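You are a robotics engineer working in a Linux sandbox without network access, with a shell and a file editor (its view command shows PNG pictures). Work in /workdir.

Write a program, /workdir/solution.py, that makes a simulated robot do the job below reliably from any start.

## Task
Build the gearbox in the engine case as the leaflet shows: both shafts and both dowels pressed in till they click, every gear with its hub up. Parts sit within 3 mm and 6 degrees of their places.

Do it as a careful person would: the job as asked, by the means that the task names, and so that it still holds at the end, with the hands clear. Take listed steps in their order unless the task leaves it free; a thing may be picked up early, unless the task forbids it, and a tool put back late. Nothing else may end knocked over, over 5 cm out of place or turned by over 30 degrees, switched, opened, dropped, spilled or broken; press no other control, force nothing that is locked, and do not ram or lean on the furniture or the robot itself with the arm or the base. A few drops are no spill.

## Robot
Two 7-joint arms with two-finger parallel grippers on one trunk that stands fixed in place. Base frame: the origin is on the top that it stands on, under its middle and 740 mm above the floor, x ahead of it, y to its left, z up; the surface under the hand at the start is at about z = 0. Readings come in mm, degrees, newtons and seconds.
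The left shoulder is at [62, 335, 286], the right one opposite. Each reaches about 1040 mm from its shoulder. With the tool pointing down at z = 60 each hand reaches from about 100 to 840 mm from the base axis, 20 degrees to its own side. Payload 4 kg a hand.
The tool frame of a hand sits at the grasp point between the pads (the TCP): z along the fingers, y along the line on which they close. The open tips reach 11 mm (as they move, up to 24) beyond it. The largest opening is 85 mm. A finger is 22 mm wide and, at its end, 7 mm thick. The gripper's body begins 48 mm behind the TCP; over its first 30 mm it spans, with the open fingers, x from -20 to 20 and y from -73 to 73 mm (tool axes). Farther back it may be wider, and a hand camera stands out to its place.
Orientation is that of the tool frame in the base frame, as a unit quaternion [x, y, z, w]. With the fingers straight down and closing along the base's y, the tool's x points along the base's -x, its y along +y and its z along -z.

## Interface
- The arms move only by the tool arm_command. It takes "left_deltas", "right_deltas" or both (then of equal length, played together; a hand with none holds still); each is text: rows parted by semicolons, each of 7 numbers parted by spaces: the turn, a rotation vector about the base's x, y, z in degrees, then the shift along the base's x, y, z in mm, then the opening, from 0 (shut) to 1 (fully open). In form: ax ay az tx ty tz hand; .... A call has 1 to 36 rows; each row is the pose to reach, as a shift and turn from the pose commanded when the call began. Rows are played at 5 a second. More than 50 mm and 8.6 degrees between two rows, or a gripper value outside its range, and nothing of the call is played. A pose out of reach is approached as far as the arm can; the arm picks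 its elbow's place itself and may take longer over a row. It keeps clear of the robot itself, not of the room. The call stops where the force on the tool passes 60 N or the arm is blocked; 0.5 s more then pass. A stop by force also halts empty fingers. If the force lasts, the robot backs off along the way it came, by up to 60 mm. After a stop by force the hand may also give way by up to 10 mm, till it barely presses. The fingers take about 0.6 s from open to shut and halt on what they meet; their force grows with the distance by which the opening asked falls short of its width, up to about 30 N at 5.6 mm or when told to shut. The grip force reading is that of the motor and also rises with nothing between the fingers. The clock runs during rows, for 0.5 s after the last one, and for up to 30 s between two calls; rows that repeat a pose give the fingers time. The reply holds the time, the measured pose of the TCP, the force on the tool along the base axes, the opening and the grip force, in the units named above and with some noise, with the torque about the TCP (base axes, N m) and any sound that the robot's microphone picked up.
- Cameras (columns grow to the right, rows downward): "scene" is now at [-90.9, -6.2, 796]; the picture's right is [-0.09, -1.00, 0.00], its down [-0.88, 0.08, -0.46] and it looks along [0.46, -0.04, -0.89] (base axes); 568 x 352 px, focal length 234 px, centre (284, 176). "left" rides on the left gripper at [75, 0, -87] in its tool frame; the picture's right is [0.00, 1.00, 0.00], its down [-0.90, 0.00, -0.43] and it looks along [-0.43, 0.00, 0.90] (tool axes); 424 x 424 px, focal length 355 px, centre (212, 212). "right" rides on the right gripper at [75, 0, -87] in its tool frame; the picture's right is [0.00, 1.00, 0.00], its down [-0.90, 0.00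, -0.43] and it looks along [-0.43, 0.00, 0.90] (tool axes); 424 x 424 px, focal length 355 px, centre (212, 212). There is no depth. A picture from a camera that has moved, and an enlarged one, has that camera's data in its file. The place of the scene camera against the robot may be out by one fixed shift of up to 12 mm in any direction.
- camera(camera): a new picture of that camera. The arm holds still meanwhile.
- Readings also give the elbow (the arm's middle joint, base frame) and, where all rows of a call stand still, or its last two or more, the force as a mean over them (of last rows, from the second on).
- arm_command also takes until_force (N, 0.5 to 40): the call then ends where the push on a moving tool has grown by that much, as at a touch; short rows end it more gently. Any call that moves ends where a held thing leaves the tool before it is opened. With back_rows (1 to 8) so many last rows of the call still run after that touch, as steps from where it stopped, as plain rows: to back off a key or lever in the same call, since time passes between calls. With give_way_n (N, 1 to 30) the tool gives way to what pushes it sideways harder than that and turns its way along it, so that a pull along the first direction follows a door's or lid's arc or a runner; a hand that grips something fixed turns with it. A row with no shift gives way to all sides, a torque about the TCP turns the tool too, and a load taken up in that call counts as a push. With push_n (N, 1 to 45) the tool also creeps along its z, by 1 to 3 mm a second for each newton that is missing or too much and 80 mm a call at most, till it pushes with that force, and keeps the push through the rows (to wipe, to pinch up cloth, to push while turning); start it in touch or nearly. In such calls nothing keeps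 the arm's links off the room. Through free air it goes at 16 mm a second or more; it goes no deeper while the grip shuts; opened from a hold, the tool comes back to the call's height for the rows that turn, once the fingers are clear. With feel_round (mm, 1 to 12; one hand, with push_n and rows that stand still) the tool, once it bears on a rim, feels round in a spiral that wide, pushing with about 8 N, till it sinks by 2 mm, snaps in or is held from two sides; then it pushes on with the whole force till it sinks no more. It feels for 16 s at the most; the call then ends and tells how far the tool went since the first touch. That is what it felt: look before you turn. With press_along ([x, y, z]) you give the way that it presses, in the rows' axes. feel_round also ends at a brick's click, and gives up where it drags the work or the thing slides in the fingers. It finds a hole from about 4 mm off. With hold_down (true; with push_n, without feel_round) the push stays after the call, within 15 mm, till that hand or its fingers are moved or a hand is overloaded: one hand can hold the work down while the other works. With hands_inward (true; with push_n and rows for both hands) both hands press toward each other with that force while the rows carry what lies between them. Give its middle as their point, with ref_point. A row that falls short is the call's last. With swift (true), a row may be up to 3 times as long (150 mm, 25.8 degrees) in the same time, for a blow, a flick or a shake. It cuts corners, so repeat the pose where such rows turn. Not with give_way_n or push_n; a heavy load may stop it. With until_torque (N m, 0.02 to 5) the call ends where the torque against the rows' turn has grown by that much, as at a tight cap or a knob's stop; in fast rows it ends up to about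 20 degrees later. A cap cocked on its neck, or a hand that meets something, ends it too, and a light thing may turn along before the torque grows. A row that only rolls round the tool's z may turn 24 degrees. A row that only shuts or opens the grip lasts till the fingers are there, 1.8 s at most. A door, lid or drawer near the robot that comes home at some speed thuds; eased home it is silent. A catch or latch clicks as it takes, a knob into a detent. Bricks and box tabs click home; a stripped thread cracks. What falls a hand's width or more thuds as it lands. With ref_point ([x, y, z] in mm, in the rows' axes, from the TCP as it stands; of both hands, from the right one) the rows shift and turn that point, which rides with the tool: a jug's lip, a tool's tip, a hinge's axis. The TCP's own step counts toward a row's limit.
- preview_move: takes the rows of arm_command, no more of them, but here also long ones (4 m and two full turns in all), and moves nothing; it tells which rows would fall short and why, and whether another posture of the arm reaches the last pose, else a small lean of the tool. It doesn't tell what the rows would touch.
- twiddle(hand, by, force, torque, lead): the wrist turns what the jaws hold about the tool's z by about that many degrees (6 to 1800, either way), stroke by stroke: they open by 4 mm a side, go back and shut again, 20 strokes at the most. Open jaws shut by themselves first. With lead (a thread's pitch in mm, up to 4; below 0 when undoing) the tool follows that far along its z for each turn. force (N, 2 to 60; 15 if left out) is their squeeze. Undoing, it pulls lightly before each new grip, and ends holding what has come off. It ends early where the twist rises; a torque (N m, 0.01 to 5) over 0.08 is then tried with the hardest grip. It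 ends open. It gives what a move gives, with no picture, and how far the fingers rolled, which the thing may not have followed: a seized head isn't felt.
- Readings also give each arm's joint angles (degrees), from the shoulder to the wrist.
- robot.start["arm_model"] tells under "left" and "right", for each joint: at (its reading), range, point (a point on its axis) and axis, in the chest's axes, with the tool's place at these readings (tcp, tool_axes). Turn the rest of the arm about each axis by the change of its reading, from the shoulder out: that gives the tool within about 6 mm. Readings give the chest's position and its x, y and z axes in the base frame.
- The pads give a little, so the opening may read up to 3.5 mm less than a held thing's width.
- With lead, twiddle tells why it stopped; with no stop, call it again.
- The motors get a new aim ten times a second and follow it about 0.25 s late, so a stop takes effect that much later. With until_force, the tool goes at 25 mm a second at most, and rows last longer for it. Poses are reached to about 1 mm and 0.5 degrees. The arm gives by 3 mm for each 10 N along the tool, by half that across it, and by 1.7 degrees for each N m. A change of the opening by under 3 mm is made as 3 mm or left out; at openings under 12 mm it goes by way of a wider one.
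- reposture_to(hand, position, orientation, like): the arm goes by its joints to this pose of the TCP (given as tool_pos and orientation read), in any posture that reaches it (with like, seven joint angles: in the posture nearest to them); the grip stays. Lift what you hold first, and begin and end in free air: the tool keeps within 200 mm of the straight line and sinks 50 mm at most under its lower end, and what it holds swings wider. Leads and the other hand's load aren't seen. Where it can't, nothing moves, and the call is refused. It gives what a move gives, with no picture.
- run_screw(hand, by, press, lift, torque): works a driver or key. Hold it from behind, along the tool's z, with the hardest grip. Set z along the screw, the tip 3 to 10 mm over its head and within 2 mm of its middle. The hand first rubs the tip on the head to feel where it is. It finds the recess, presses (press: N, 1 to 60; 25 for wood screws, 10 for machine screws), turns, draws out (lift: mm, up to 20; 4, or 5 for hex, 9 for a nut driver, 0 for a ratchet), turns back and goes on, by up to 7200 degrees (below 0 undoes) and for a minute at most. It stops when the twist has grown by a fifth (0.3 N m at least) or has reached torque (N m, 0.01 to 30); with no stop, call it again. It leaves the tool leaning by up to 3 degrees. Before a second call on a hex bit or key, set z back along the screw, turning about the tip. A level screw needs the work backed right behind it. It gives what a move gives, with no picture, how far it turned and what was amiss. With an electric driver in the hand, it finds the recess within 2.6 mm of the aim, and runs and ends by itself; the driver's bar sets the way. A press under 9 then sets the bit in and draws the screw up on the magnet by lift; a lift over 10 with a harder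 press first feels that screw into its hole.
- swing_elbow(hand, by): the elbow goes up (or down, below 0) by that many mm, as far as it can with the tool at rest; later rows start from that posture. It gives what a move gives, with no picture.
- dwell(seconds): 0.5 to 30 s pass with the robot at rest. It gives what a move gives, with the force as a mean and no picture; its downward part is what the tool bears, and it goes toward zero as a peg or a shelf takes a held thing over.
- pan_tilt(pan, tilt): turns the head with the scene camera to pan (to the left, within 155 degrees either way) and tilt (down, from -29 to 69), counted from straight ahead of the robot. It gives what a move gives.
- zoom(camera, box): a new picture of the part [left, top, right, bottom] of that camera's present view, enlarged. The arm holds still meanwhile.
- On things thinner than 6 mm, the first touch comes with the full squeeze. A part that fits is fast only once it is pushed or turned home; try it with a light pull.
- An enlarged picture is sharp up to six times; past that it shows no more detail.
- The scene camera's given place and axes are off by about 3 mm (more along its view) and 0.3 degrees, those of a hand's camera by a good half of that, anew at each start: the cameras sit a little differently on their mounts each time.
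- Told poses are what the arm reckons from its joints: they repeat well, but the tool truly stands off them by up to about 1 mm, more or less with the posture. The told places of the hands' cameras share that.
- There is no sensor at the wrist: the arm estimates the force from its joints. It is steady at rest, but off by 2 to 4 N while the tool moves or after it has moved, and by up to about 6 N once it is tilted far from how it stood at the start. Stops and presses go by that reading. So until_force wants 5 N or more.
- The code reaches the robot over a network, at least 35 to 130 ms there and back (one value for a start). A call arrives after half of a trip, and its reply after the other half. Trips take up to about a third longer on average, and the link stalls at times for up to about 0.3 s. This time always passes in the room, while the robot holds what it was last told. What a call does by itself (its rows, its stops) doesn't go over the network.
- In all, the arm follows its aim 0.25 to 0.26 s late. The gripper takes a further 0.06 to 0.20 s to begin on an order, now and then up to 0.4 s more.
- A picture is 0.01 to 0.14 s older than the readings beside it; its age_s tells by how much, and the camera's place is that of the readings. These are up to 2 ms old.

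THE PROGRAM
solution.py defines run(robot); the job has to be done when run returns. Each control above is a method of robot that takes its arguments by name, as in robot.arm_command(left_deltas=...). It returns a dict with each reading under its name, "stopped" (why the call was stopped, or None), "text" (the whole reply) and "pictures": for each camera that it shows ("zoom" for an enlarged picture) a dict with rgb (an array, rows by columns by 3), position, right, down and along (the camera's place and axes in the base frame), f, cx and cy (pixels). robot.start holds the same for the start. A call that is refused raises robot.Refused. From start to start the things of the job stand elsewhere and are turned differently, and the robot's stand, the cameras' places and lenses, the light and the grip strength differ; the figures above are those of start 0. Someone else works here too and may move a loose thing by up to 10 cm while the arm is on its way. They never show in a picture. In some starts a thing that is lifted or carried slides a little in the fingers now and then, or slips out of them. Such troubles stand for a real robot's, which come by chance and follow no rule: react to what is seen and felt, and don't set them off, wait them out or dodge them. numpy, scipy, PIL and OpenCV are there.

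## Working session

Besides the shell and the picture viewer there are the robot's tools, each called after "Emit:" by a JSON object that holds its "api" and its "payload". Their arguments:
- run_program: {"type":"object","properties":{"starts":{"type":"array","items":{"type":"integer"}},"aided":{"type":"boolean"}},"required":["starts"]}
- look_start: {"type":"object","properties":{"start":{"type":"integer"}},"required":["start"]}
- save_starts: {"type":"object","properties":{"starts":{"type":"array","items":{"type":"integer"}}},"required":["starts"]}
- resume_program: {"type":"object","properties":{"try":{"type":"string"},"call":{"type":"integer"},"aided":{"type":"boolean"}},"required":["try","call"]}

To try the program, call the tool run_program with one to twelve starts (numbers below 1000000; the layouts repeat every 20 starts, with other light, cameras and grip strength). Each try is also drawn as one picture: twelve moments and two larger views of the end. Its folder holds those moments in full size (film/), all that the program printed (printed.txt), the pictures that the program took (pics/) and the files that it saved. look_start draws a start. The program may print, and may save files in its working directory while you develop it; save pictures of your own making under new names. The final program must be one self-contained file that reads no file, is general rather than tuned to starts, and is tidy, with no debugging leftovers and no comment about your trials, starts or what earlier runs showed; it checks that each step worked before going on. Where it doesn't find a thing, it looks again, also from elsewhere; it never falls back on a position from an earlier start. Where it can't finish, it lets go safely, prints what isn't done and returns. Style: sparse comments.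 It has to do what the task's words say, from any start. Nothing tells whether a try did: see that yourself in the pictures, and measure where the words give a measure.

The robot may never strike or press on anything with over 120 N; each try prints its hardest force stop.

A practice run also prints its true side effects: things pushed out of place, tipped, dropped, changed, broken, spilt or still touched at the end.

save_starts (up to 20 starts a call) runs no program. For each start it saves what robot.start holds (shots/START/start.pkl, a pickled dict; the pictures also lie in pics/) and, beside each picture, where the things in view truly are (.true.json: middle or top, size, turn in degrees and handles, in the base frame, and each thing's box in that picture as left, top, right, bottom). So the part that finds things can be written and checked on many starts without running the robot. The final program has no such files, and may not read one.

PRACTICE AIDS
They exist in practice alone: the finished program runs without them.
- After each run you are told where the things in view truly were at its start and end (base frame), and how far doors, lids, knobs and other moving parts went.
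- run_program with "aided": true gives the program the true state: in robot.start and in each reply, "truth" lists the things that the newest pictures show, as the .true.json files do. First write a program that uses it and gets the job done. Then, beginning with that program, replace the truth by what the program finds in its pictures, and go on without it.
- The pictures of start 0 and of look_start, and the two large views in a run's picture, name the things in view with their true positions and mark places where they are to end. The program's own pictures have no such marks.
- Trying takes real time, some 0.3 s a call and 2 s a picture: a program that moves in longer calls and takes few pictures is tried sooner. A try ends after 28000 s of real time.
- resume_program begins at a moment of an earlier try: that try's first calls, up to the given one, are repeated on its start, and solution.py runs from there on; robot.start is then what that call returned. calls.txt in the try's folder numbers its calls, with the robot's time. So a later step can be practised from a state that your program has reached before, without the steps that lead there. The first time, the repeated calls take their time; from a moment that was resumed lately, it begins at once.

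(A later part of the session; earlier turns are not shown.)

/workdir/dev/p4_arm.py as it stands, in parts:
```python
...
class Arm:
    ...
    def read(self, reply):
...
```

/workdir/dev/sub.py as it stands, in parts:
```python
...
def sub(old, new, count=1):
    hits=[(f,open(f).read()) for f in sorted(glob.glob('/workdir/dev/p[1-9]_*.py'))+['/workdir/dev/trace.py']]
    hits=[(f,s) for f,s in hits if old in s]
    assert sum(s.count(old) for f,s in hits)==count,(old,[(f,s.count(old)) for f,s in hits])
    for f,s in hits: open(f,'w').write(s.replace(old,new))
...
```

```bash
cd /workdir; cat dev/p7_job.py
```

```text
# ---------------------------------------------------------------- the job

HEAD_FIELD = 460, 240


class Job:
    def __init__(self, robot):
        self.robot = robot
        self.arms = [Arm(robot, side) for side in ('left', 'right')]
        self.arm = self.arms[1]
        self.bench = Bench()
        self.scene_error = np.zeros(3)
        self.head_record = self.hand_record = self.viewpoint = None

    def space(self):
        return Space(self.bench, self.arm, [self.arm.load])

    def travel(self, goal):
        arm, space = self.arm, self.space()
        postures = []
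        while not postures and not space.straight(goal):
            route = space.route(goal)
            if not route:
                raise Trouble(f'no free way for the {arm.side} arm')
            if near(route.start, arm.aim, 1, 1):
                postures = route.postures
            else:
                arm.move(route.start)
        for a, b in zip(postures, postures[1:]):
            for q in np.linspace(a, b, int(np.abs(b - a).max() / 70) + 2)[1:]:
                arm.settle(q)
        arm.move(goal)

    def park(self):
        if not near(self.arm.aim, self.arm.rest, 5, 5):
            self.travel(self.arm.rest)

    def use(self, arm):
        if arm is not self.arm:
            self.park()
            self.arm = arm

    # Looking

    def mosaic(self):
        """The bench as the head sees it, put together from six enlarged pictures."""
        self.robot.pan_tilt(pan=0, tilt=62)
        whole, f = Picture.of(self.robot.start['pictures']['scene']), 1200
        tile = np.array(whole.rgb.shape[1::-1])
        size = tile * whole.f / f
        shots = [[self.robot.zoom(camera='scene', box=np.r_[corner, corner + size].tolist())['pictures']['zoom']
                  for corner in whole.centre + .5 + size * [(-1.5, row), (-.5, row), (.5, row)]] for row in (-1, 0)]
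        rgb = np.vstack([np.hstack([shot['rgb'] for shot in row]) for row in shots])
        return Picture.of(dict(shots[0][0], rgb=rgb, f=f, cx=1.5 * tile[0], cy=tile[1]), self.scene_error)

    def survey(self):
        """Finds the case and all loose parts anew."""
        bench, first = self.bench, self.bench.board is None
        if not first:
            self.park()
        picture = self.mosaic()
        board = bench.find_board(picture)
        if board.score < .3:
            raise Trouble('the parts board is not in view')
        if first:
            sight = picture.pose.p - board.pose.p
            self.scene_error = -sight * board.pose.p[2] / sight[2]
            picture.pose = picture.pose.shifted(self.scene_error)
        bench.board = Pose((board.pose.p + first * self.scene_error) * [1, 1, 0], turn(Z, bearing(board.pose.R[:, 0])))
        bench.case, bench.leaflet = bench.find_case(picture).pose, bench.find_leaflet(picture).pose
        bench.scan(picture, bench.board.p, HEAD_FIELD, [part for part in bench.loose() if part is not self.arm.load])
        if not self.head_record:
            self.align(picture)
        for part in sorted(bench.loose(), key=lambda part: -part.shape.radius):
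            if not part.pose and not self.arm.load:
                self.search(part, picture)

    def align(self, picture):
        """Corrects what the head saw by a look at the case from close by, and keeps both pictures."""
        bench = self.bench
        case, middle = bench.case, bench.case.at(CASE_MIDDLE)
        self.hover_over(middle)
        close = self.find_case(middle, 140)
        error, bench.case = (bench.case.p - case.p) * [1, 1, 0], case
        bench.shift(error)
        self.scene_error += error
        picture.pose = picture.pose.shifted(error)
        self.head_record, self.hand_record = bench.record(picture), bench.record(close)
        self.viewpoint = self.arm, self.arm.aim

    def hover_over(self, point, facing=None, normal=Z):
        """Brings the camera of the handier arm high over a point, if need be with the tool's y facing a given way."""
        options = []
        for arm in self.arms if facing is None and not self.arm.load else [self.arm]:
            space = Space(self.bench, arm, [arm.load])
            for azimuth, pitch, away in product(range(0, 360, 15), (0, -20, 20), (210, 170)):
                R = tool_axes(azimuth, pitch)
                pose = Pose(point - R @ [15, 0, away], R)
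                q = space.posture(pose)
                if q is not None and space.roomy(pose, 12):
                    way = np.abs(q - arm.joints).max() / 80 if facing is None else angle(R[:, 1], facing) / 5
                    slant = 30 * max(.5 - abs(unit(pose.at(arm.lens.pose.p) - point) @ normal), 0)
                    cost = strain(q) + way + slant + abs(pitch) / 5 - away / 40 + (arm is not self.arm)
                    options.append((cost + 10 * (not space.roomy(pose, 1)), arm, pose))
        if not options:
            raise Trouble('a place is out of reach')
        _, arm, pose = min(options, key=lambda option: option[0])
        self.use(arm)
        self.travel(pose)

    def clues(self, part, picture):
        """Lists of places where a missing part may be, the likeliest first."""
        bench, seat = self.bench, self.bench.case.at(part.seat.p)
        if part.lost_at is not None and np.linalg.norm((part.lost_at - seat)[:2]) < 30:
            yield [seat + Z * rise for rise in np.arange(part.shape.height / 2, part.entry - part.seat.p[2] + 25, 12)]
        yield from bench.changes(picture, self.head_record, part.shape, bench.board.p, HEAD_FIELD)
        if part.lost_at is not None:
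            yield [part.lost_at]
            self.use(self.viewpoint[0])
            self.travel(self.viewpoint[1])
            middle = bench.case.at(CASE_MIDDLE)
            yield from bench.changes(self.find_case(middle, 140), self.hand_record, part.shape, middle, (130, 130))
        middle = bench.board.at(16 * Z)
        view = picture.without([bench.case.at(CASE_HULL), *bench.known()]).warped(middle, -Z, 1.3, HEAD_FIELD)
        yield from ([spot] for spot in busy_spots(view, middle)[:3])
        for x, way in zip(range(-360, 361, 180), (1, -1, 1, -1, 1)):
            yield from ([bench.board.at([x, y * way, 16])] for y in (-150, 0, 150))

    def search(self, part, picture):
        """Goes over the bench with the hand cameras for a part that the head did not recognise."""
        bench = self.bench
        for places in self.clues(part, picture):
            middle = places[len(places) // 2]
            self.arm.opening = OPENING
            try:
                self.hover_over(middle)
            except Trouble:
                continue
            if len(places) == 1 or not self.examine(part, places, .5):
                bench.scan(self.arm.look(middle, 125), middle, (125, 125), [part])
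            if part.pose:
                return
        bench.mistakes.clear()

    def find_case(self, point, half):
        bench = self.bench
        picture = self.arm.look(point, half).without(bench.known())
        fit = refine(picture, CASE, bench.case, [3, 3, 1, .1, .1, 1], (2, 1, .5))
        if fit.score < .6:
            elsewhere = bench.find_case(self.arm.look(point, 300)).pose
            fit = max(fit, refine(picture, CASE, elsewhere, [3, 3, 1, .1, .1, 1], (2, 1, .5)), key=score_of)
        if fit.score < .4:
            raise Trouble('the case is not where it was')
        bench.case = fit.pose
        return picture

    def examine(self, part, places, least):
        """Looks for the part near some places that lie one behind the other; tells whether it is there."""
        bench, shape, middle = self.bench, part.shape, np.mean(places, 0)
        within = max(14, shape.height / 2 - 5)
        half = max(shape.radius, shape.height / 2) + 11 + within + np.ptp(places, axis=0).max() / 4
        higher = [body for body in bench.known([part]) if body[:, 2].max() > middle[2] + shape.radius]
        picture = self.arm.look(middle, half).without(higher)
        pose = bench.recognise(picture, shape, places, least, within, guess=part.pose)
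        part.pose = pose and bench.settled(picture, shape, pose)
        return bool(pose)

    def spot(self, part):
        """Finds a loose part anew from close by; tells whether it lay where it was thought to."""
        bench, shape = self.bench, part.shape
        middle = shape.middle(part.pose)
        sight = unit(middle - self.arm.pose.at(self.arm.lens.pose.p))
        if self.examine(part, [middle + sight * off for off in (0, -10, 10)], .47 if bench.obscure(part) else .58):
            return True
        bench.scan(self.arm.look(middle, 200), middle, (130, 130), [part])
        if not part.pose or np.linalg.norm(shape.middle(part.pose) - middle) > 20:
            bench.mistakes.append((shape, middle))
            part.lost_at = middle if part.lost_at is None else part.lost_at
        if not part.pose:
            raise Trouble(f'the {part.name} is not where it was')
        return False

    def check_hold(self):
        """Sees how the part lies in the hand now; tells whether it could make that out."""
        arm = self.arm
        shape = arm.load.shape
        picture = arm.look(shape.middle(arm.load.pose), max(shape.radius, shape.height / 2) + 12)
        picture.pose = arm.pose.inverse() @ picture.pose
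        picture.mask[:] = 1
        slack = [.05, .2, 2, .05, .05, 5] if arm.load.pressed_in else [1.5, .3, 2, .3, 2, 5]
        fit = polish(picture, shape, arm.hold, slack)
        if fit.score < .55:
            pivot, down = Pose(Z * (tip_depth(arm.width) - 5), np.eye(3)), -arm.pose.R[2] * [1, 0, 1]
            if isinstance(shape, Shaft):
                changes, down = product(range(-3, 37, 3), [0]), -arm.hold.axis
            else:
                changes, slack = product(range(-3, 13, 3), range(-24, 25, 6)), [2, .3, 2, .5, 4, 3]
            guesses = [Pose(pivot.p + slide * down, turn(Y, tilt)) @ pivot.inverse() @ arm.hold for slide, tilt in changes]
            other = max((refine(picture, shape, guess, slack, (1.5, .8)) for guess in guesses), key=score_of)
            other = polish(picture, shape, other.pose, slack)
            fit = other if other.score > fit.score + .1 else fit
        if fit.score > .4:
            # A small change is as likely an error of sight as a slide.
            change = fit.pose.p - arm.hold.p
            arm.hold = fit.pose.shifted(-change / 2) if np.linalg.norm(change) < 1.5 else fit.pose
            arm.load.pose = arm.pose @ arm.hold
        return fit.score > .4

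    def seen_seated(self, part):
        bench, shape = self.bench, part.shape
        seat = bench.case @ part.seat
        picture = self.arm.look(shape.middle(seat), max(shape.radius, shape.height / 2) + 20)
        for shaft in [other for other in bench.parts if other.fitted and isinstance(other.shape, Shaft)]:
            pose = bench.pose_of(shaft)
            picture.hide(pose.at(shaft.shape.above(seat.p[2] + shape.height - pose.p[2])))
        fit = polish(picture, shape, seat, [.7, .7, 4, 2, 2, 5])
        return fit.score > .45 and bench.at_seat(part, fit.pose)

    def seated(self, part):
        """Whether the part shows at its seat, from where the hand is or else from above."""
        if self.arm.lens.sees(self.arm.pose.local(self.bench.case.at(part.seat.p))) and self.seen_seated(part):
            return True
        seat = self.bench.case.at(part.seat.p)
        self.hover_over(seat, self.bench.case.R[:, 0] * self.arm.sign)
        self.find_case(seat, 130)
        return self.seen_seated(part)

    # Taking

    def approach(self, part):
        """Hovers over the part till the arm that is to take it has had a fresh look at it."""
        fresh, kept, tried = False, None, list(part.tried)
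        for looks in range(5):
            middle = part.shape.middle(part.pose)
            normal = part.pose.axis if isinstance(part.shape, Gear) or abs(part.pose.axis[2]) > .6 else Z
            grasp = best_grasp([Space(self.bench, arm, [part]) for arm in self.arms], part, self.arm, kept, tried)
            if not grasp and fresh:
                break
            if not grasp:
                self.hover_over(middle, None, normal)
                fresh = self.spot(part)
                continue
            part.tried.append(grasp.pose)
            hover = grasp.pose.shifted(-20 * grasp.pose.axis)
            tips = hover.at(hand_points(round(grasp.opening))[0])[:, 2].min()
            hover = hover.shifted(Z * max(part.pose.at(part.shape.hull)[:, 2].max() + 35 - tips, 20))
            if fresh and grasp.arm is self.arm:
                self.arm.opening = min(grasp.opening, OPENING)
                self.travel(hover)
                return grasp
            self.use(grasp.arm)
            self.arm.opening = min(grasp.opening + 20, OPENING)
            if looks and not fresh or abs(unit(hover.at(self.arm.lens.pose.p) - middle) @ normal) < .7:
                self.hover_over(middle, hover.R[:, 1], normal)
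            else:
                self.travel(hover)
            fresh, kept = self.spot(part), grasp.pose.R
        raise Trouble(f'no way to take the {part.name}')

    def take(self, part):
        shape = part.shape
        if not part.pose:
            raise Trouble(f'the {part.name} cannot be found')
        grasp = self.approach(part)
        arm, hover, planned = self.arm, self.arm.aim, part.pose
        arm.move(grasp.pose.shifted(-20 * grasp.pose.axis), 15)
        picture = arm.look(shape.middle(planned), max(shape.radius, shape.height / 3) + 12)
        fit = polish(picture, shape, planned, [2, 2, .1, .1, .1, 3])
        if fit.score > (.5 if self.bench.obscure(part) else .35):
            part.pose = fit.pose
        elif not self.bench.obscure(part):
            raise Trouble(f'the {part.name} has been moved')
        goal = grasp.pose.shifted(shape.middle(part.pose) - shape.middle(planned))
        if not arm.feel(goal) and np.linalg.norm(arm.pose.p - goal.p) > 2.5:
            raise Trouble(f'something is in the way of the {part.name}')
        arm.grip(0)
        if abs(arm.width - grasp.width) > 3:
            part.fumbles += 1
            if part.fumbles % 3 == 0:
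                self.bench.rule_out(part)
            raise Trouble(f'the {part.name} is not between the fingers')
        arm.load, arm.hold, arm.load_width = part, squared(shape, arm.pose.inverse() @ part.pose), arm.width
        arm.move(arm.aim.shifted(Z * min(hover.p[2] - arm.aim.p[2], 40)), 10)

    # Putting

    def plan_release(self, purposes, kept):
        """The purpose, the release and a pose to hover at above it."""
        arm, space, part = self.arm, self.space(), self.arm.load
        for purpose in purposes:
            options = releases(space, part, arm.hold, arm.width, purpose, space.flat_spots() if purpose != 'fit' else ())
            for release in sorted(options, key=lambda way: way.cost + 1.5 * detour(arm, way.pose, way.q, kept))[:5]:
                clear = 45 if isinstance(part.shape, Shaft) else 15 if purpose == 'fit' and not part.pressed_in else 35
                hover = release.pose.shifted(clear * Z)
                if purpose == 'fit':
                    hover = self.over(hover, self.bench.case.p[2] + part.entry + clear)
                if space.straight(hover) or space.route(hover):
                    return purpose, release, hover
        raise Trouble(f'no way to set the {part.name} down')

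    def over(self, pose, height):
        """The pose raised till the lowest point of the load is at a height."""
        return pose.shifted(Z * (height - pose.at(self.arm.carried())[:, 2].min()))

    def put(self, part, purposes=PURPOSES):
        arm, bench, fresh = self.arm, self.bench, False
        for _ in range(6):
            purpose, release, hover = self.plan_release(purposes, arm.aim.R if fresh else None)
            if fresh and near(hover, arm.aim, 12, 8):
                break
            seat = bench.case.at(part.seat.p * [1, 1, 0] + DECK * Z)
            slanted = angle(hover.axis, -Z) > 23
            if purpose == 'fit' and slanted:
                self.hover_over(seat, hover.R[:, 1])
                self.find_case(seat, 130)
            self.travel(hover)
            if purpose == 'fit' and not slanted:
                self.find_case(seat, 70 if part.pressed_in else 120)
            if purpose != 'lay' and not self.check_hold() and purpose == 'fit':
                purposes = PURPOSES[1:]
            fresh = True
        else:
            raise Trouble(f'no steady hold on the {part.name}')
        if purpose != 'fit':
            if arm.feel(release.pose.shifted(8 * Z), 8, 5):
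                arm.feel(release.pose, 6, 2)
            self.let_go(release, hover)
        elif part.pressed_in:
            self.press_in(part, release, hover)
        else:
            self.slide_on(part, release, hover)

    def let_go(self, release, hover):
        self.arm.grip(release.opening)
        self.arm.move(self.arm.aim.shifted(Z * (hover.p[2] - self.arm.aim.p[2])), 20)

    def depth(self, part):
        """How far the foot of the held part is below the mouth of its seat."""
        foot, _ = footing(part.shape, self.arm.hold, 'fit')
        return part.entry - self.bench.case.local(self.arm.pose.at(foot))[2]

    def slide_on(self, part, release, hover):
        arm, goal = self.arm, release.pose
        arm.move(hover.shifted(-8 * Z))
        for force in (8, 12, 16):
            if arm.feel(goal, force) or arm.pose.p[2] - goal.p[2] < 3 or self.depth(part) < 8:
                break
            # Caught on the shaft's shoulder, which has pushed the hand toward its middle.
            aside = 1.3 * (arm.pose.p - arm.aim.p) * [1, 1, 0]
            goal = goal.shifted(aside)
            arm.play([arm.aim.shifted(aside + 2 * Z)])
        if self.depth(part) < 8:
            arm.move(hover)
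            return
        self.let_go(release, hover)
        part.pose, part.lost_at = None, self.bench.case.at(part.seat.p)
        part.fitted = self.seated(part)
        if not part.fitted:
            raise Trouble(f'the {part.name} is not at its seat')

    def clicked(self):
        return any(arm.clicked for arm in self.arms)

    def press_in(self, part, release, hover):
        arm = self.arm
        if arm.feel(hover.shifted(Z * (self.depth(part) + 4)), 8, 5):
            arm.feel(release.pose.shifted(-2 * Z), 8, 1.5)
        if self.depth(part) < -6:
            arm.move(hover, 10)
            raise Trouble(f'something is in the way of the {part.name}')
        if self.depth(part) < 3:
            arm.play([arm.aim] * 10, push_n=10, feel_round=min(3 + 1.5 * part.misses, 6), press_along=[0, 0, -1])
        if self.depth(part) < 3:
            part.misses += 1
            arm.move(arm.aim.shifted(10 * Z), 10)
            arm.move(hover, 10)
            return
        if not self.clicked():
            left = part.entry - part.seat.p[2] - self.depth(part)
            arm.feel(arm.aim.shifted(-Z * (left + 10)), 30, 1.5)
        arm.play([arm.aim.shifted(Z * (arm.pose.p[2] - arm.aim.p[2]))])
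        self.let_go(release, hover.shifted(Z * part.shape.height / 2))
        part.pose, part.lost_at = None, self.bench.case.at(part.seat.p)
        self.press_home(part)

    def press_home(self, part):
        """Unless it has clicked, pushes on top of a part that stands in its seat with the shut fingers."""
        arm = self.arm
        if not self.clicked():
            top = self.bench.case.at(part.seat.at(Z * part.shape.height))
            above = Pose(top + Z * (tip_depth(0) + 25), swing(arm.aim.axis, -Z) @ arm.aim.R)
            self.travel(above)
            arm.grip(0)
            arm.feel(above.shifted(-40 * Z), 38, 2)
            part.fitted = part.misses > 1 and abs(above.p[2] - 25 - arm.pose.p[2]) < 1.5
            arm.move(above)
        part.fitted |= self.clicked()
        if not part.fitted:
            part.misses += 1
            raise Trouble(f'the {part.name} did not click')

    def finish(self, part):
        """Completes a part that is found standing at its seat."""
        part.pose = None
        if part.pressed_in:
            self.press_home(part)
        part.fitted = True

    # The whole

    def recover(self, part):
        """Lets go of what is not held, and finds out how things stand."""
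        arm = self.arm
        if not arm.load:
            arm.grip(max(arm.opening, arm.width + 10))
            by_seat = np.linalg.norm((arm.aim.p - self.bench.case.at(part.seat.p))[:2]) < 80
            if by_seat and not part.fitted and not part.pose and self.seated(part):
                self.finish(part)
        self.survey()

    def persist(self, step, part=None, tries=4):
        """Repeats a step till it tells that it is done."""
        trouble, past = None, []
        for _ in range(tries):
            try:
                if trouble and part:
                    self.recover(part)
                trouble = None
                if step() is not False:
                    return
            except (Trouble, self.robot.Refused) as error:
                trouble = error
                past.append(str(error))
                if past.count(str(error)) > 4 and not isinstance(error, Slipped):
                    break
        raise Trouble(trouble or f'the {part.name} does not go on')

    def advance(self, part):
        """Takes the part and puts it in its seat, or down in a handier way; tells whether it is fitted."""
        if not part.fitted and not self.arm.load:
            if part.pose and self.bench.at_seat(part, part.pose):
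                self.finish(part)
            else:
                self.take(part)
        if not part.fitted:
            self.put(part)
        return part.fitted

    def build(self):
        for arm in self.arms:
            self.persist(arm.wake)
        self.persist(self.survey)
        for part in self.bench.parts:
            for arm in self.arms:
                arm.clicked = False
            self.persist(lambda: self.advance(part), part, 20)

    def leave(self):
        """Sets down what is still in the hand and takes the arms out of the way."""
        arm = self.arm
        if arm.load:
            self.put(arm.load, PURPOSES[1:])
        if arm.opening < arm.width:
            arm.grip(arm.width + 10)
        self.park()


def run(robot):
    job = Job(robot)
    for stage in (job.build, lambda: job.persist(job.leave)):
        try:
            stage()
        except Trouble as trouble:
            print(f'Stopped: {trouble}.')
    if job.bench.loose():
        print('Not fitted:', ', '.join(part.name for part in job.bench.loose()))
```

```bash
cd /workdir; cat dev/trace.py dev/drops.py dev/vt.py dev/sub.py; cat /tmp/e8.py /tmp/e9.py; cat lg.sh an.sh slips.sh; ls runs | tail -30
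```

```text
# ======================= development tracer =======================
import pickle, time, traceback, os
from PIL import Image
np.set_printoptions(suppress=True, precision=1, linewidth=220)
_LOG = open('log.txt', 'w'); _S = dict(n=0, depth=0, t=0, pic=0, truth=[], troubles=[])
def _log(*a): print('%3d %5.1f' % (_S['n'], _S['t']), ' ' * _S['depth'], *a, file=_LOG, flush=True)
class _Robot:
    def __init__(s, r): s.r = r; s.start = r.start; s.Refused = r.Refused
    def __getattr__(s, name):
        f = getattr(s.r, name)
        def call(**k):
            try: r = f(**k)
            except Exception as e: _log('REFUSED', name, str(e)[:300]); raise
            _S['n'] += 1; _S['t'] = r.get('time_s', _S['t'])
            if r.get('truth') and r.get('pictures'): _S['truth'] = r['truth']
            side = k.get('hand') or ('left' if 'left_deltas' in k else 'right' if 'right_deltas' in k else None)
            extra = [l[:200] for l in r['text'].split('\n') if not l.startswith(('left', 'right', 'chest', 'head pan', 'time_s', 'stops so far', 'picture', 'truth', 'zoom'))]
            extra = [l.replace('the force on the tool changed by as much as was asked', 'FORCE').split('; the commanded')[0] for l in extra]
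            if side:
                opts = {a: b for a, b in k.items() if a not in ('left_deltas', 'right_deltas', 'hand', 'position', 'orientation', 'like')}
                R = Rotation.from_quat(r[side + '_orientation']).as_matrix()
                _log('.', name[:3], side[0], opts or '', np.array(r[side + '_tool_pos']), 'az%.0f t%.1f' % (bearing(R[:, 1]) + 90, angle(R[:, 2], -Z)), 'F', np.array(r[side + '_ft_force']), 'w', r[side + '_width'], extra or '')
            return r
        return call
def _overlay(pic, shape, pose, tag):
    im = (255 * (pic.rgb / 255) ** .7).astype(np.uint8); im[pic.mask < .5, 2] = 140
    _, px, _ = pic.trace(shape.contour(pose.local(pic.pose.p)), pose)
    for u in px:
        if np.abs(u).max() < 1e4: cv2.circle(im, tuple(u.round().astype(int).tolist()), 0 + (im.shape[1] > 600), (255, 0, 0), -1)
    Image.fromarray(im).save('o%03d_%s.jpg' % (_S['n'], tag), quality=88)
def _true(part, seat=False):
    name = 'hollow dowel' if part.shape is DOWEL else part.name
    ts = [t for t in _S['truth'] if t['name'] == name]
    pose = _JOB.bench.case @ part.seat if seat else _JOB.bench.pose_of(part)
    if not ts or not pose: return ''
    m = part.shape.middle(pose); t = min(ts, key=lambda t: np.linalg.norm(m - t['centre']))
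    return 'TRUE %s t%s err %s' % (t['centre'], t.get('tilt'), m - t['centre'])
_PICS = []
def _wrapfit(name):
    f = globals()[name]
    def g(picture, shape, *a, **k):
        outer = not _S['pic']; _S['pic'] += 1
        try: fit = f(picture, shape, *a, **k)
        finally: _S['pic'] -= 1
        if outer and _S.get('in') not in ('survey', 'search', 'clues', None) and not (name == 'refine' and _S['in'] == 'check_hold'):
            m = shape.middle(fit.pose); d = m - (shape.middle(a[0]) if isinstance(a[0], Pose) else a[0])
            _log('~', name, '%.2f' % fit.score, m, 'moved', d, 'tilt %.1f' % tilt_of(fit.pose))
            _overlay(picture, shape, fit.pose, _S['in'])
            _PICS.append(dict(n=_S['n'], where=_S['in'], fn=name, rgb=cv2.imencode('.png', picture.rgb.astype(np.uint8))[1], mask=np.packbits(picture.mask > .5), pose=tuple(picture.pose), f=picture.f, centre=picture.centre,
                              shape=[i for i, s in enumerate(SHAPES) if s is shape][0], start=tuple(a[0]), fit=(fit.score, tuple(fit.pose)), truth=_S['truth'], tool=tuple(_JOB.arm.pose), side=_JOB.arm.side))
        return fit
    globals()[name] = g
SHAPES = [CASE, MAIN_SHAFT, COUNTERSHAFT, *SILVER, *BLACK, BUSH, DOWEL, BOARD, LEAFLET, PADS]
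for _n in ('find', 'polish', 'refine'): _wrapfit(_n)
def _dump():
    t = lambda p: p and tuple(p); b = _JOB.bench
    pickle.dump(dict(board=t(b.board), case=t(b.case), leaflet=t(b.leaflet), parts=[(t(p.pose), p.fitted) for p in b.parts], active=_JOB.arms.index(_JOB.arm), truth=_S['truth'],
        arms=[dict(pose=t(a.pose), aim=t(a.aim), joints=a.joints, width=a.width, opening=a.opening, hold=t(a.hold), load=a.load and b.parts.index(a.load)) for a in _JOB.arms]), open('state%03d.pkl' % _S['n'], 'wb'))
def _wrap(name):
    f = getattr(Job, name)
    def g(self, *a, **k):
        part = a[0] if a and isinstance(a[0], Part) else None
        _log('>', name, part.name if part else ''); _S['depth'] += 1; old = _S.get('in'); _S['in'] = name
        try:
            r = f(self, *a, **k)
            part = part or (self.arm.load if name == 'check_hold' else None)
            if name == 'survey':
                for p in self.bench.loose(): _log('  ', p.name, p.pose and (p.shape.middle(p.pose), round(tilt_of(p.pose))))
                _log('   case', self.bench.case.p, 'scene', self.scene_error, 'lens', [a.lens.pose.p for a in self.arms])
            if name in ('examine', 'check_hold', 'seen_seated'): _log('=', r, _true(part, name == 'seen_seated'))
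            if name == 'approach': _log('= grasp %.1f' % r.cost, r.arm.side, r.pose.p, 'w %.0f open %.0f' % (r.width, r.opening))
            if name == 'plan_release': _log('=', r[0], '%.1f' % r[1].cost, r[1].pose.p, 'open %.0f' % r[1].opening)
            return r
        except Trouble as e:
            if not getattr(e, 'seen', 0): e.seen = 1; _log('TROUBLE', e); _dump(); _S['troubles'].append('%d:%s' % (_S['n'], str(e).replace('the ', '')[:45]))
            if 'cannot be found' in str(e) or len(_S['troubles']) > MAX_TROUBLES or len({t.split(':')[1] for t in _S['troubles'][-3:]} | {len(_S['troubles']) > 2}) == 2 and len(_S['troubles']) > 2 and 'slip' not in _S['troubles'][-1]: raise SystemError('too many troubles')
            raise
        finally: _S['depth'] -= 1; _S['in'] = old
    setattr(Job, name, g)
MAX_TROUBLES = 7
for _n, _f in list(vars(Job).items()):
    if callable(_f) and _n not in ('__init__', 'space', 'over', 'depth', 'use', 'build', 'mosaic', 'let_go', 'persist', 'clicked', 'clues'): _wrap(_n)
_mosaic = Job.mosaic
def _m(self):
    p = _mosaic(self); pickle.dump(dict(rgb=p.rgb.astype(np.uint8), pose=tuple(p.pose), f=p.f, centre=p.centre), open('mosaic%03d.pkl' % _S['n'], 'wb')); return p
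Job.mosaic = _m
_init = Job.__init__
def _i(self, robot):
    global _JOB
    _JOB = self; _init(self, robot)
Job.__init__ = _i
_run = run
def run(robot):
    t0 = time.time()
    try: _run(_Robot(robot))
    except Exception: _log(traceback.format_exc()); print(traceback.format_exc().strip().split('\n')[-1][:100])
    pickle.dump(_PICS, open('fits.pkl', 'wb'))
    print('fitted %d, %d calls, sim %.0f s, real %.0f s' % (sum(p.fitted for p in _JOB.bench.parts), _S['n'], _S['t'], time.time() - t0), _S['troubles'])

# ======================= deliberate drops (development only) =======================
MAX_TROUBLES = 25
_put, _dropped = Job.put, set()
def _dropping(self, part, *a):
    global _RNG
    if '_RNG' not in globals(): _RNG = np.random.default_rng(int(abs(self.arms[0].lens.pose.p.sum()) * 1e4) + SEED)
    chance = DROP_CHANCE[type(part.shape).__name__ if part.shape is not DOWEL else 'Dowel']
    first = part.name not in _dropped
    if first and not (part.shape is DOWEL and _RNG.random() < .3): _dropped.add(part.name)
    if first and _RNG.random() < chance:
        arm, b = self.arm, self.bench; space = self.space()
        for _ in range(60):
            p = b.case.at([_RNG.uniform(-125, 85), _RNG.uniform(-60, 55), 0]) if _RNG.random() < IN_CASE else b.board.at([_RNG.uniform(-330, 330), _RNG.uniform(-140, 140), 0])
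            pitch = _RNG.choice([0, 0, 15, -15]) if _RNG.random() > FLIP else _RNG.choice([60, -60])
            R = tool_axes(_RNG.uniform(0, 360), pitch)
            pose = self.over(Pose(p - R @ part.shape.middle(arm.hold), R), _RNG.uniform(70, 150))
            if space.posture(pose) is not None and space.roomy(pose, 12): break
        else: return _put(self, part, *a)
        self.travel(pose); arm.grip(arm.width + 15); arm.play([arm.aim] * 3)
        part.pose, part.lost_at = None, np.r_[pose.p[:2], 16]
        _log('DROPPED', part.name, b.case.local(pose.p), 'TROUBLE the %s slipped out' % part.name); _S['troubles'].append('%d:drop %s' % (_S['n'], part.name[:14]))
        raise Slipped('dropped')
    return _put(self, part, *a)
Job.put = _dropping
import sys,glob,pickle,time
src=''.join(open('/workdir/dev/'+f).read() for f in sorted(__import__('os').listdir('/workdir/dev')) if f[0]=='p' and f[1].isdigit())
exec(compile(src,'lib','exec'))
from PIL import Image
np.set_printoptions(suppress=True,precision=2,linewidth=200)
NAMES={'largest silver gear':SILVER[0],'large silver gear':SILVER[1],'small silver gear':SILVER[2],'smallest silver gear':SILVER[3],'small black gear':BLACK[0],'middle black gear':BLACK[1],'large black gear':BLACK[2],'bronze bush':BUSH,'hollow dowel':DOWEL,'black main shaft':MAIN_SHAFT,'silver countershaft':COUNTERSHAFT}
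def overlay(pic,items,scale=1,gamma=.7):
    im=(255*(pic.rgb/255)**gamma).astype(np.uint8); im=cv2.resize(im,None,fx=scale,fy=scale,interpolation=cv2.INTER_CUBIC)
    for sh,pose in items:
        _,px,_=pic.trace(sh.contour(pose.local(pic.pose.p)),pose)
        for u in px:
            if np.abs(u).max()<1e4: cv2.circle(im,tuple(((u+.5)*scale-.5).round().astype(int)),1,(255,0,0),-1)
    return im
def grid(ims,cols,out='/tmp/m.png'):
    h=max(i.shape[0] for i in ims); w=max(i.shape[1] for i in ims); M=np.zeros((h*((len(ims)+cols-1)//cols),w*cols,3),np.uint8)
    for k,i in enumerate(ims): M[k//cols*h:k//cols*h+i.shape[0],k%cols*w:k%cols*w+i.shape[1]]=i
    Image.fromarray(M).save(out)
import json
def truth(start,extra=()):
    T=list(extra)
    for f in glob.glob('/workdir/shots/%d/pics/*.true.json'%(start%20)):
        d=json.load(open(f)); T+=d if isinstance(d,list) else d.get('things',[])
    out=[]
    for t in T:
        if not any(o['name']==t['name'] and np.linalg.norm(np.subtract(o['centre'],t['centre']))<5 for o in out): out.append(t)
    return out
def surveys():
    for f in sorted(glob.glob('/workdir/runs/*_start*/survey.pkl')):
        c=pickle.load(open(f,'rb')); n=int(f.split('start')[1].split('/')[0]); yield n,Picture.of(c),truth(n,c.get('truth',()))
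SHAPES = [CASE, MAIN_SHAFT, COUNTERSHAFT, *SILVER, *BLACK, BUSH, DOWEL, BOARD, LEAFLET, PADS]
class Fake:
    def __init__(s,n): s.start=pickle.load(open('/workdir/shots/%d/start.pkl'%n,'rb'))
def fits(run):
    out=[]
    for d in pickle.load(open(glob.glob('/workdir/runs/%s*/fits.pkl'%run)[0],'rb')):
        rgb=cv2.imdecode(d['rgb'],1); p=Picture(rgb,Pose(*d['pose']),d['f'],d['centre']); p.mask=np.unpackbits(d['mask'])[:rgb.shape[0]*rgb.shape[1]].reshape(rgb.shape[:2]).astype(np.float32)
        d['pic']=p; d['shape']=SHAPES[d['shape']]; d['fit']=Fit(d['fit'][0],Pose(*d['fit'][1])); d['tool']=Pose(*d['tool']); d['start']=Pose(*d['start']) if len(d['start'])==2 else np.array(d['start']); out.append(d)
    return out
def state(run,n):
    d=glob.glob('/workdir/runs/%s*'%run)[0]; s=pickle.load(open(d+'/state%03d.pkl'%n,'rb')); P=lambda t: t and Pose(*t)
    job=Job(Fake(int(d.split('start')[1])%20)); b=job.bench; b.board,b.case,b.leaflet=P(s['board']),P(s['case']),P(s['leaflet'])
    for p,(pose,f) in zip(b.parts,s['parts']): p.pose,p.fitted=P(pose),f
    for a,v in zip(job.arms,s['arms']):
        a.pose,a.aim,a.hold,a.joints,a.width,a.opening=P(v['pose']),P(v['aim']),P(v['hold']),v['joints'],v['width'],v['opening']; a.load=None if v['load'] is None else b.parts[v['load']]
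    job.arm=job.arms[s['active']]; job.truth=s['truth']; return job
def mosaic(run,n):
    c=pickle.load(open(glob.glob('/workdir/runs/%s*'%run)[0]+'/mosaic%03d.pkl'%n,'rb')); return Picture(c['rgb'],Pose(*c['pose']),c['f'],c['centre'])
def shots(run,point,lo=0,hi=10**6,hand=True):
    "pictures of a run that show a point"
    d=glob.glob('/workdir/runs/%s*'%run)[0]
    for f in sorted(glob.glob(d+'/pics/*.png')):
        n=int(f.split('/')[-1].split('_')[0])
        if not lo<=n<=hi: continue
        j=json.load(open(f[:-4]+'.json'))
        if hand!=(j['position'][2]<600): continue
        j['rgb']=np.array(Image.open(f).convert('RGB')); j['position']=np.array(j['position']); p=Picture.of(j)
        u=p.project(point)
        if p.pose.local(point)[2]>30 and (u>40).all() and (u<np.array(p.rgb.shape[1::-1])-40).all(): yield n,p
import glob
def sub(old, new, count=1):
    hits=[(f,open(f).read()) for f in sorted(glob.glob('/workdir/dev/p[1-9]_*.py'))+['/workdir/dev/trace.py']]
    hits=[(f,s) for f,s in hits if old in s]
    assert sum(s.count(old) for f,s in hits)==count,(old,[(f,s.count(old)) for f,s in hits])
    for f,s in hits: open(f,'w').write(s.replace(old,new))
def between(a, b, new):
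    hits=[(f,open(f).read()) for f in sorted(glob.glob('/workdir/dev/p[1-9]_*.py'))]
    hits=[(f,s) for f,s in hits if a in s]; assert len(hits)==1 and hits[0][1].count(a)==1,(a,[f for f,s in hits])
    f,s=hits[0]; i=s.index(a); j=s.index(b,i+1) if b else len(s); open(f,'w').write(s[:i]+new+s[j:])
exec(open('/workdir/dev/vt.py').read())
ims=[]
def unroll(p,pose,lab):
    eye=pose.local(p.pose.p); s=unit(np.cross(Z,eye)); zz,yy=np.meshgrid(np.arange(-6,118,.1),np.arange(-16,16,.1))
    P=pose.at(zz[...,None]*Z+yy[...,None]*s); im=p.colour(P.reshape(-1,3)).reshape(*zz.shape,3); im=(255*(im/255)**.5).astype(np.uint8)
    for z in range(0,111,10): cv2.line(im,(60+z*10,0),(60+z*10,20),(255,0,0),1); cv2.putText(im,str(z),(62+z*10,30),0,.4,(255,0,0),1)
    for y in (-12,-10,-8,-6,6,8,10,12): cv2.line(im,(0,160+y*10),(25,160+y*10),(255,0,0),1)
    print(lab,unit(eye-55*Z)); ims.append(im)
d=max([d for d in fits('027_start72') if d['n']==68],key=lambda d:d['fit'].score); po=d['fit'].pose; c=np.array([244,-410,17.]); ax=unit(po.axis*[1,1,0])*np.sin(np.radians(102))+Z*np.cos(np.radians(102))
unroll(d['pic'],Pose(c-55*ax,swing(Z,ax)),'main')
d=max([d for d in fits('027_start73') if d['n']==56],key=lambda d:d['fit'].score); unroll(d['pic'],d['fit'].pose,'main')
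for n,p in shots('026_start67',np.array([345,-228,67.]),93,93):
    f=polish(p,COUNTERSHAFT,Pose(np.array([345,-228,12.]),np.eye(3)),[2,2,.1,.1,.1,1]); unroll(p,f.pose,'counter')
grid(ims,1)
exec(open('/workdir/dev/vt.py').read())
ims=[]
for s,c in ((70,[470,-10,36]),(71,[352,-36,39]),(72,[244,-410,17]),(73,[302,-36,37]),(75,[216,176,20])):
    run='027_start%d'%s; c=np.array(c,float); st=sorted(glob.glob('runs/%s/state*'%run)); job=state(run,int(st[1][-7:-4])); b=job.bench
    by={}
    for d in fits(run):
        if d['shape'] is MAIN_SHAFT and d['n']>50 and d['where']=='examine' and d['fn']=='find': by.setdefault(d['n'],[]).append(d)
    L=[ds for ds in by.values() if ds[0]['pic'].faces(c)][:4]
    for ds in L:
        p=ds[0]['pic']; t0=time.time(); pose=b.recognise(p,MAIN_SHAFT,[d['start'] for d in ds],.4,50)
        tr=[t for t in ds[0]['truth'] if t['name']=='black main shaft']
        if pose is None: print(s,ds[0]['n'],None); continue
        sc=agreement(p,MAIN_SHAFT,pose); p2=b.settled(p,MAIN_SHAFT,pose)
        print(s,ds[0]['n'],'%.2f'%sc,tr and (MAIN_SHAFT.middle(pose)-tr[0]['centre'],MAIN_SHAFT.middle(p2)-tr[0]['centre'],tr[0]['tilt']),'t%.0f'%tilt_of(pose),'%.1fs'%(time.time()-t0))
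        v=p.warped(c,unit(c-p.pose.p),1.8,70); im=overlay(v,[]); im=(im*.4+.6*overlay(v,[(MAIN_SHAFT,pose)])).astype(np.uint8); cv2.putText(im,'%d:%d %.2f t%.0f'%(s,ds[0]['n'],sc,tilt_of(pose)),(3,14),0,.5,(255,255,0),1); ims.append(im)
grid(ims,6)
#!/bin/bash
# lg.sh RUNGLOB FROM TO : log lines for calls FROM..TO without the bookkeeping lines
cat /workdir/runs/$1*/log.txt | awk -v a=$2 -v b=$3 '$1+0>=a && $1+0<=b' | grep -v -E "> (travel|plan_release|approach|find_case|check_hold|spot|take|put|park|hover_over|seated|seen_seated)|^ *(File|return|r = f|~|\^|raise|self\.|During|Trace)" | sed -E 's/ +/ /g; s/\(right hand\)|\(left hand\)//; s/until_force/uf/; s/stopped in row/row/' | cut -c1-${4:-200}
#!/bin/bash
# an.sh RUN : large forces, stops and case positions in a log
cat /workdir/runs/$1*/log.txt | python3 -c "
import sys,re
last=None
for l in sys.stdin:
    m=re.search(r'F \[\s*(\S+)\s+(\S+)\s+(\S+?)\s*\]',l); big=m and max(abs(float(v)) for v in m.groups())>9 and 'snap' not in l
    c=re.search(r'~ refine \S+ \[\s*(\S+)\s+(\S+)\s+(\S+?)\s*\] moved \[\s*(\S+)\s+(\S+)',l); mv=c and max(abs(float(c[4])),abs(float(c[5])))>3
    if big or mv or 'TROUBLE' in l or 'stopped' in l and 'FORCE' not in l or 'REFUSED' in l or 'thud' in l or 'feel_round' in l or '> press_home' in l or '> search' in l: print(re.sub(' +',' ',l.rstrip())[:${2:-150}])
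"
#!/bin/bash
# slips.sh RUNGLOB : where parts slipped and landed
python3 - "$1" <<'P'
import glob,re,sys
for f in sorted(glob.glob('/workdir/runs/%s*/log.txt'%sys.argv[1])):
    L=open(f).read().split('\n')
    for i,l in enumerate(L):
        m=re.search(r'TROUBLE the (.*) slipped',l)
        if not m: continue
        prev=[x for x in L[:i] if ' . ' in x and ' F [' in x]
        g=lambda x: re.sub(r'\s+',' ',re.search(r'\. (\w+ \w).*?(\[.*?\] az\S+ t\S+)',x).expand(r'\1 \2'))
        land=next((re.sub(r'\s+',' ',x.split(m[1])[1]) for x in L[i+1:] if re.match(r'\s*\d+\s+\S+\s+'+m[1]+r' (\(|None)',x)),'')
        true=next((re.search(r'TRUE (.*?) err',x)[1] for x in L[i+1:] if 'TRUE' in x),'')
        print(f.split('/')[-2],l.split()[0],m[1],'|',g(prev[-1]),'thud' in prev[-1],'|',land.replace('array',''),true)
P
025_start52
025_start54
025_start55
026_start60
026_start61
026_start62
026_start63
026_start64
026_start65
026_start66
026_start67
026_start68
026_start69
027_start70
027_start71
027_start72
027_start73
027_start74
027_start75
028_start70
028_start71
028_start72
028_start73
028_start75
029_start70
029_start71
029_start76
029_start77
029_start78
029_start79
```

```bash
cd /workdir; python3 - <<'E'
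exec(open('dev/sub.py').read())
sub("yield [seat + Z * rise for rise in np.arange(part.shape.height / 2, part.entry - part.seat.p[2] + 25, 12)]",
    "yield [seat + Z * (part.shape.height / 2 + rise) for rise in np.arange(0, part.entry - part.seat.p[2] + 15, 12)]")
E
./lg.sh 029_start77 100 145 170; ./slips.sh 029
```

```text
100 181.5 . arm r [ 149.7 -474.8 280.3] az-20 t0.2 F [-0.1 1.6 -0.2] w 42.0 
107 182.6 > search silver countershaft
108 188.3 . rep r [ 260.4 -320. 199.6] az-0 t0.3 F [0.4 1.4 0.3] w 42.0 
109 191.2 . rep r [ 424.2 -145.4 253.7] az67 t0.4 F [ 0.9 1.4 -1.5] w 42.0 
110 194.2 . rep r [424.1 118.4 252.2] az135 t0.4 F [ 0.2 1.4 -0.2] w 42.0 
111 195.5 . arm r [424.3 118.2 252.3] az135 t0.3 F [ 0.2 1.3 -0.1] w 85.3 
111 195.5 > examine silver countershaft
112 195.5 ~ find 0.42 [404.4 138.1 25.7] moved [-26.1 4.9 7.7] tilt 65.5
112 195.5 ~ find 0.41 [402.9 137.1 38. ] moved [-11.1 8.3 -4.5] tilt 65.9
112 195.5 ~ find 0.45 [397.1 78.7 82.5] moved [ -0.5 -45.7 15.5] tilt 71.5
112 195.5 = False 
114 204.1 . arm r [358.8 105.5 259.3] az150 t0.2 F [ 0.3 0.3 -1.3] w 85.3 
114 204.1 > examine silver countershaft
115 204.1 ~ find 0.54 [396.5 88.3 39.1] moved [ 36. -29.1 14.1] tilt 61.9
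115 204.1 ~ find 0.58 [390.8 94.5 55.9] moved [ 44.7 -19. 6.5] tilt 64.3
115 204.1 ~ find 0.58 [387.3 99.3 66. ] moved [ 55.6 -10.3 -8. ] tilt 66.6
115 204.1 = True TRUE [353.0, 116.0, 88.0] t0 err [ 37.8 -21.5 -32.1]
115 204.1 silver countershaft (array([390.8, 94.5, 55.9]), 64)
115 204.1 largest silver gear (array([195.7, 332.1, 14.9]), 13)
115 204.1 large silver gear (array([449.2, 409. , 20.5]), 1)
115 204.1 small black gear (array([ 385.8, -125.1, 20.1]), 0)
115 204.1 small silver gear (array([446.7, 171.6, 20.1]), 0)
115 204.1 middle black gear (array([ 244., -266., 20.]), 0)
115 204.1 smallest silver gear (array([241.7, 216.8, 20.5]), 2)
115 204.1 large black gear (array([ 201.6, -105.1, 13.9]), 16)
115 204.1 bronze bush (array([ 358.7, -254. , 18. ]), 2)
115 204.1 first dowel (array([466.9, -52.2, 17.4]), 88)
115 204.1 second dowel (array([ 388.5, -165.4, 17.3]), 91)
115 204.1 case [325.1 38.1 14. ] scene [-1. -5.2 -3. ] lens [array([ 76.3, 1.6, -84.2]), array([ 74.3, 0.5, -87.2])]
115 204.1 > advance silver countershaft
116 216.0 . rep r [389.6 105.5 146.1] az99 t19.0 F [ 0. 1.6 -0.6] w 85.3 
117 217.3 . arm r [389.4 105.6 145.9] az99 t19.5 F [ 0.5 0.7 -0.1] w 51.3 
117 217.3 > examine silver countershaft
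118 217.3 ~ find 0.75 [419.8 132.2 35.6] moved [ 29. 37.8 -20.3] tilt 106.9
118 217.3 = True TRUE [419.0, 132.0, 36.0] t110 err [ 0.8 0.2 -0.4]
119 225.7 . rep r [403.6 119.3 127. ] az140 t10.0 F [0.5 1.6 0. ] w 51.3 
120 228.8 . rep r [419.4 132.2 115.9] az180 t0.2 F [1.7 0.6 0. ] w 51.3 
121 230.0 . arm r [419.4 132.3 116. ] az180 t0.2 F [1.8 0.5 0. ] w 29.9 
121 230.0 = grasp 9.0 right [419.8 132.2 54.1] w 16 open 30
122 231.4 . arm r [419.8 131.7 73.7] az180 t0.2 F [ 0.2 1.6 -0.3] w 29.9 
123 231.4 ~ polish 0.63 [419.8 132.4 35.6] moved [-0. 0.2 -0. ] tilt 106.9
124 233.3 . arm r {'uf': 8} [419.6 132.8 53.9] az180 t0.2 F [ 0. 0.7 -1.1] w 29.9 
125 234.7 . arm r [419.6 132.8 53.7] az180 t0.2 F [ 0.1 0.8 -0.6] w 16.8 
126 236.2 . arm r [419.8 132.5 93.8] az180 t0.2 F [ 1.7 1. -1.7] w 16.8 
126 236.2 = lay 3.1 [345. 297.1 39. ] open 29
127 239.0 . arm r [345. 297. 84.2] az210 t16.9 F [ 0.8 0.5 -2.3] w 16.8 
127 239.0 = lay 3.1 [345. 297.1 39. ] open 29
128 241.8 . arm r {'uf': 8} [344.4 297. 46.6] az210 t16.9 F [ 0.6 0.6 -1.5] w 16.8 
129 243.3 . arm r {'uf': 6} [345. 297.3 39.6] az210 t17.0 F [-0.1 0.2 -0.4] w 16.8 
130 244.5 . arm r [344.8 297.2 38.5] az210 t17.0 F [-0.2 1. 0.6] w 28.7 
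131 245.9 . arm r [344.8 297.5 83.8] az210 t17.0 F [-0.4 1. -0.8] w 28.7 
131 245.9 > advance silver countershaft
132 250.3 . rep r [453. -75.7 190.9] az105 t8.4 F [-0.3 1. -0.9] w 28.7 
133 254.5 . rep r [ 260.2 -320.3 199.5] az-0 t0.1 F [1.5 0.5 0.4] w 28.7 
134 257.9 . rep r [ 149.4 -474.8 280.3] az-20 t0.2 F [0.7 0.9 0.7] w 28.7 
135 258.8 . arm r [ 149.7 -474.8 280.1] az-20 t0.1 F [0.8 0.9 0.8] w 28.7 
136 261.6 . rep l [265. 427.5 260.7] az25 t0.4 F [ 1.2 -0.4 -0.4] w 85.3 
137 264.3 . rep l [336.9 291.7 232.3] az30 t0.2 F [-0.7 -1. -1.3] w 85.3 
138 265.6 . arm l [336.7 292. 231.9] az30 t0.1 F [-1.4 -1.2 -1.2] w 50.5 
138 265.6 > examine silver countershaft
139 265.6 ~ find 0.79 [349.7 300.7 32.3] moved [ 0. 0.7 10. ] tilt 80.2
139 265.6 = True TRUE [349.0, 301.0, 21.0] t91 err [ 0.7 -0.3 11.3]
140 271.5 . rep l [369.5 311.5 107.8] az29 t35.4 F [-0.8 -1.2 -0.8] w 50.5 
141 272.9 . arm l [369.5 311.4 107.8] az29 t35.4 F [-0.9 -1.1 -0.9] w 30.4 
141 272.9 = grasp 6.4 left [359.2 306. 52.2] w 16 open 30
142 274.2 . arm l [369.2 311.4 68.3] az29 t35.4 F [-0.1 -1.9 -0.1] w 30.4 
143 274.2 ~ polish 0.40 [349.6 300.1 32.3] moved [-0.2 -0.5 0. ] tilt 80.2
144 276.2 . arm l {'uf': 8} [358.7 305.7 51.9] az29 t35.4 F [-0.7 -1.4 -0.6] w 30.4 
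145 277.5 . arm l [359.9 305.1 55. ] az29 t35.4 F [-0.7 -0.8 7.7] w 0.0 
145 277.5 TROUBLE the silver countershaft is not between the fingers
145 277.5 > recover silver countershaft
029_start70 48 black main shaft | arm l [437.6 -61. 138.6] az56 t0.1 False |  (([438.5, -60.2, 85. ]), 0) [437.0, -61.0, 85.0] t0
029_start70 95 silver countershaft | arm l [ 239.5 -210.4 204.5] az-80 t0.2 False |  (([ 240.1, -210.7, 67. ]), 0) [238.0, -211.0, 67.0] t0
029_start71 92 black main shaft | arm r [300.3 -8.8 193.8] az47 t0.1 False |  (([372.3, -46.8, 34.8]), 108) [373.0, -46.0, 36.0] t111
029_start71 179 silver countershaft | arm r [ 249.6 -144.5 170.7] az206 t14.9 False |  (([171.4, -69.6, 40.8]), 49) [171.0, -71.0, 30.0] t118
029_start76 36 black main shaft | arm r [333. 150.1 182. ] az166 t0.2 False |  (([333. , 151.6, 74. ]), 0) [333.0, 151.0, 74.0] t0
029_start76 86 silver countershaft | arm r [312.4 -27.2 165.7] az-45 t15.1 False |  [294.0, -89.0, 36.0] t110
029_start77 39 black main shaft | arm r [299.6 -32.4 204.5] az33 t0.3 False |  (([299. , -31.3, 74. ]), 0) [300.0, -32.0, 74.0] t0
029_start77 94 silver countershaft | arm r [353. 115.6 215.6] az266 t0.3 False |  (([390.8, 94.5, 55.9]), 64) [353.0, 116.0, 88.0] t0
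029_start78 37 black main shaft | arm r [292.5 214.2 198.6] az31 t0.1 False |  (([292.5, 214.4, 67. ]), 0) [292.0, 215.0, 67.0] t0
029_start78 87 silver countershaft | arm r [ 272.9 -138.2 188.7] az13 t0.3 False |  (([ 280.7, -155.9, 65.7]), 39) [280.0, -156.0, 69.0] t33
029_start79 38 black main shaft | arm r [182.2 70.6 201.4] az-1 t15.2 False |  (([188.3, 78.7, 24.1]), 80) [189.0, 79.0, 23.0] t83
029_start79 91 silver countershaft | arm r [248.4 44.2 185.1] az-57 t15.3 False |  (([217.3, 91.1, 40.8]), 73) [220.0, 89.0, 36.0] t111
```

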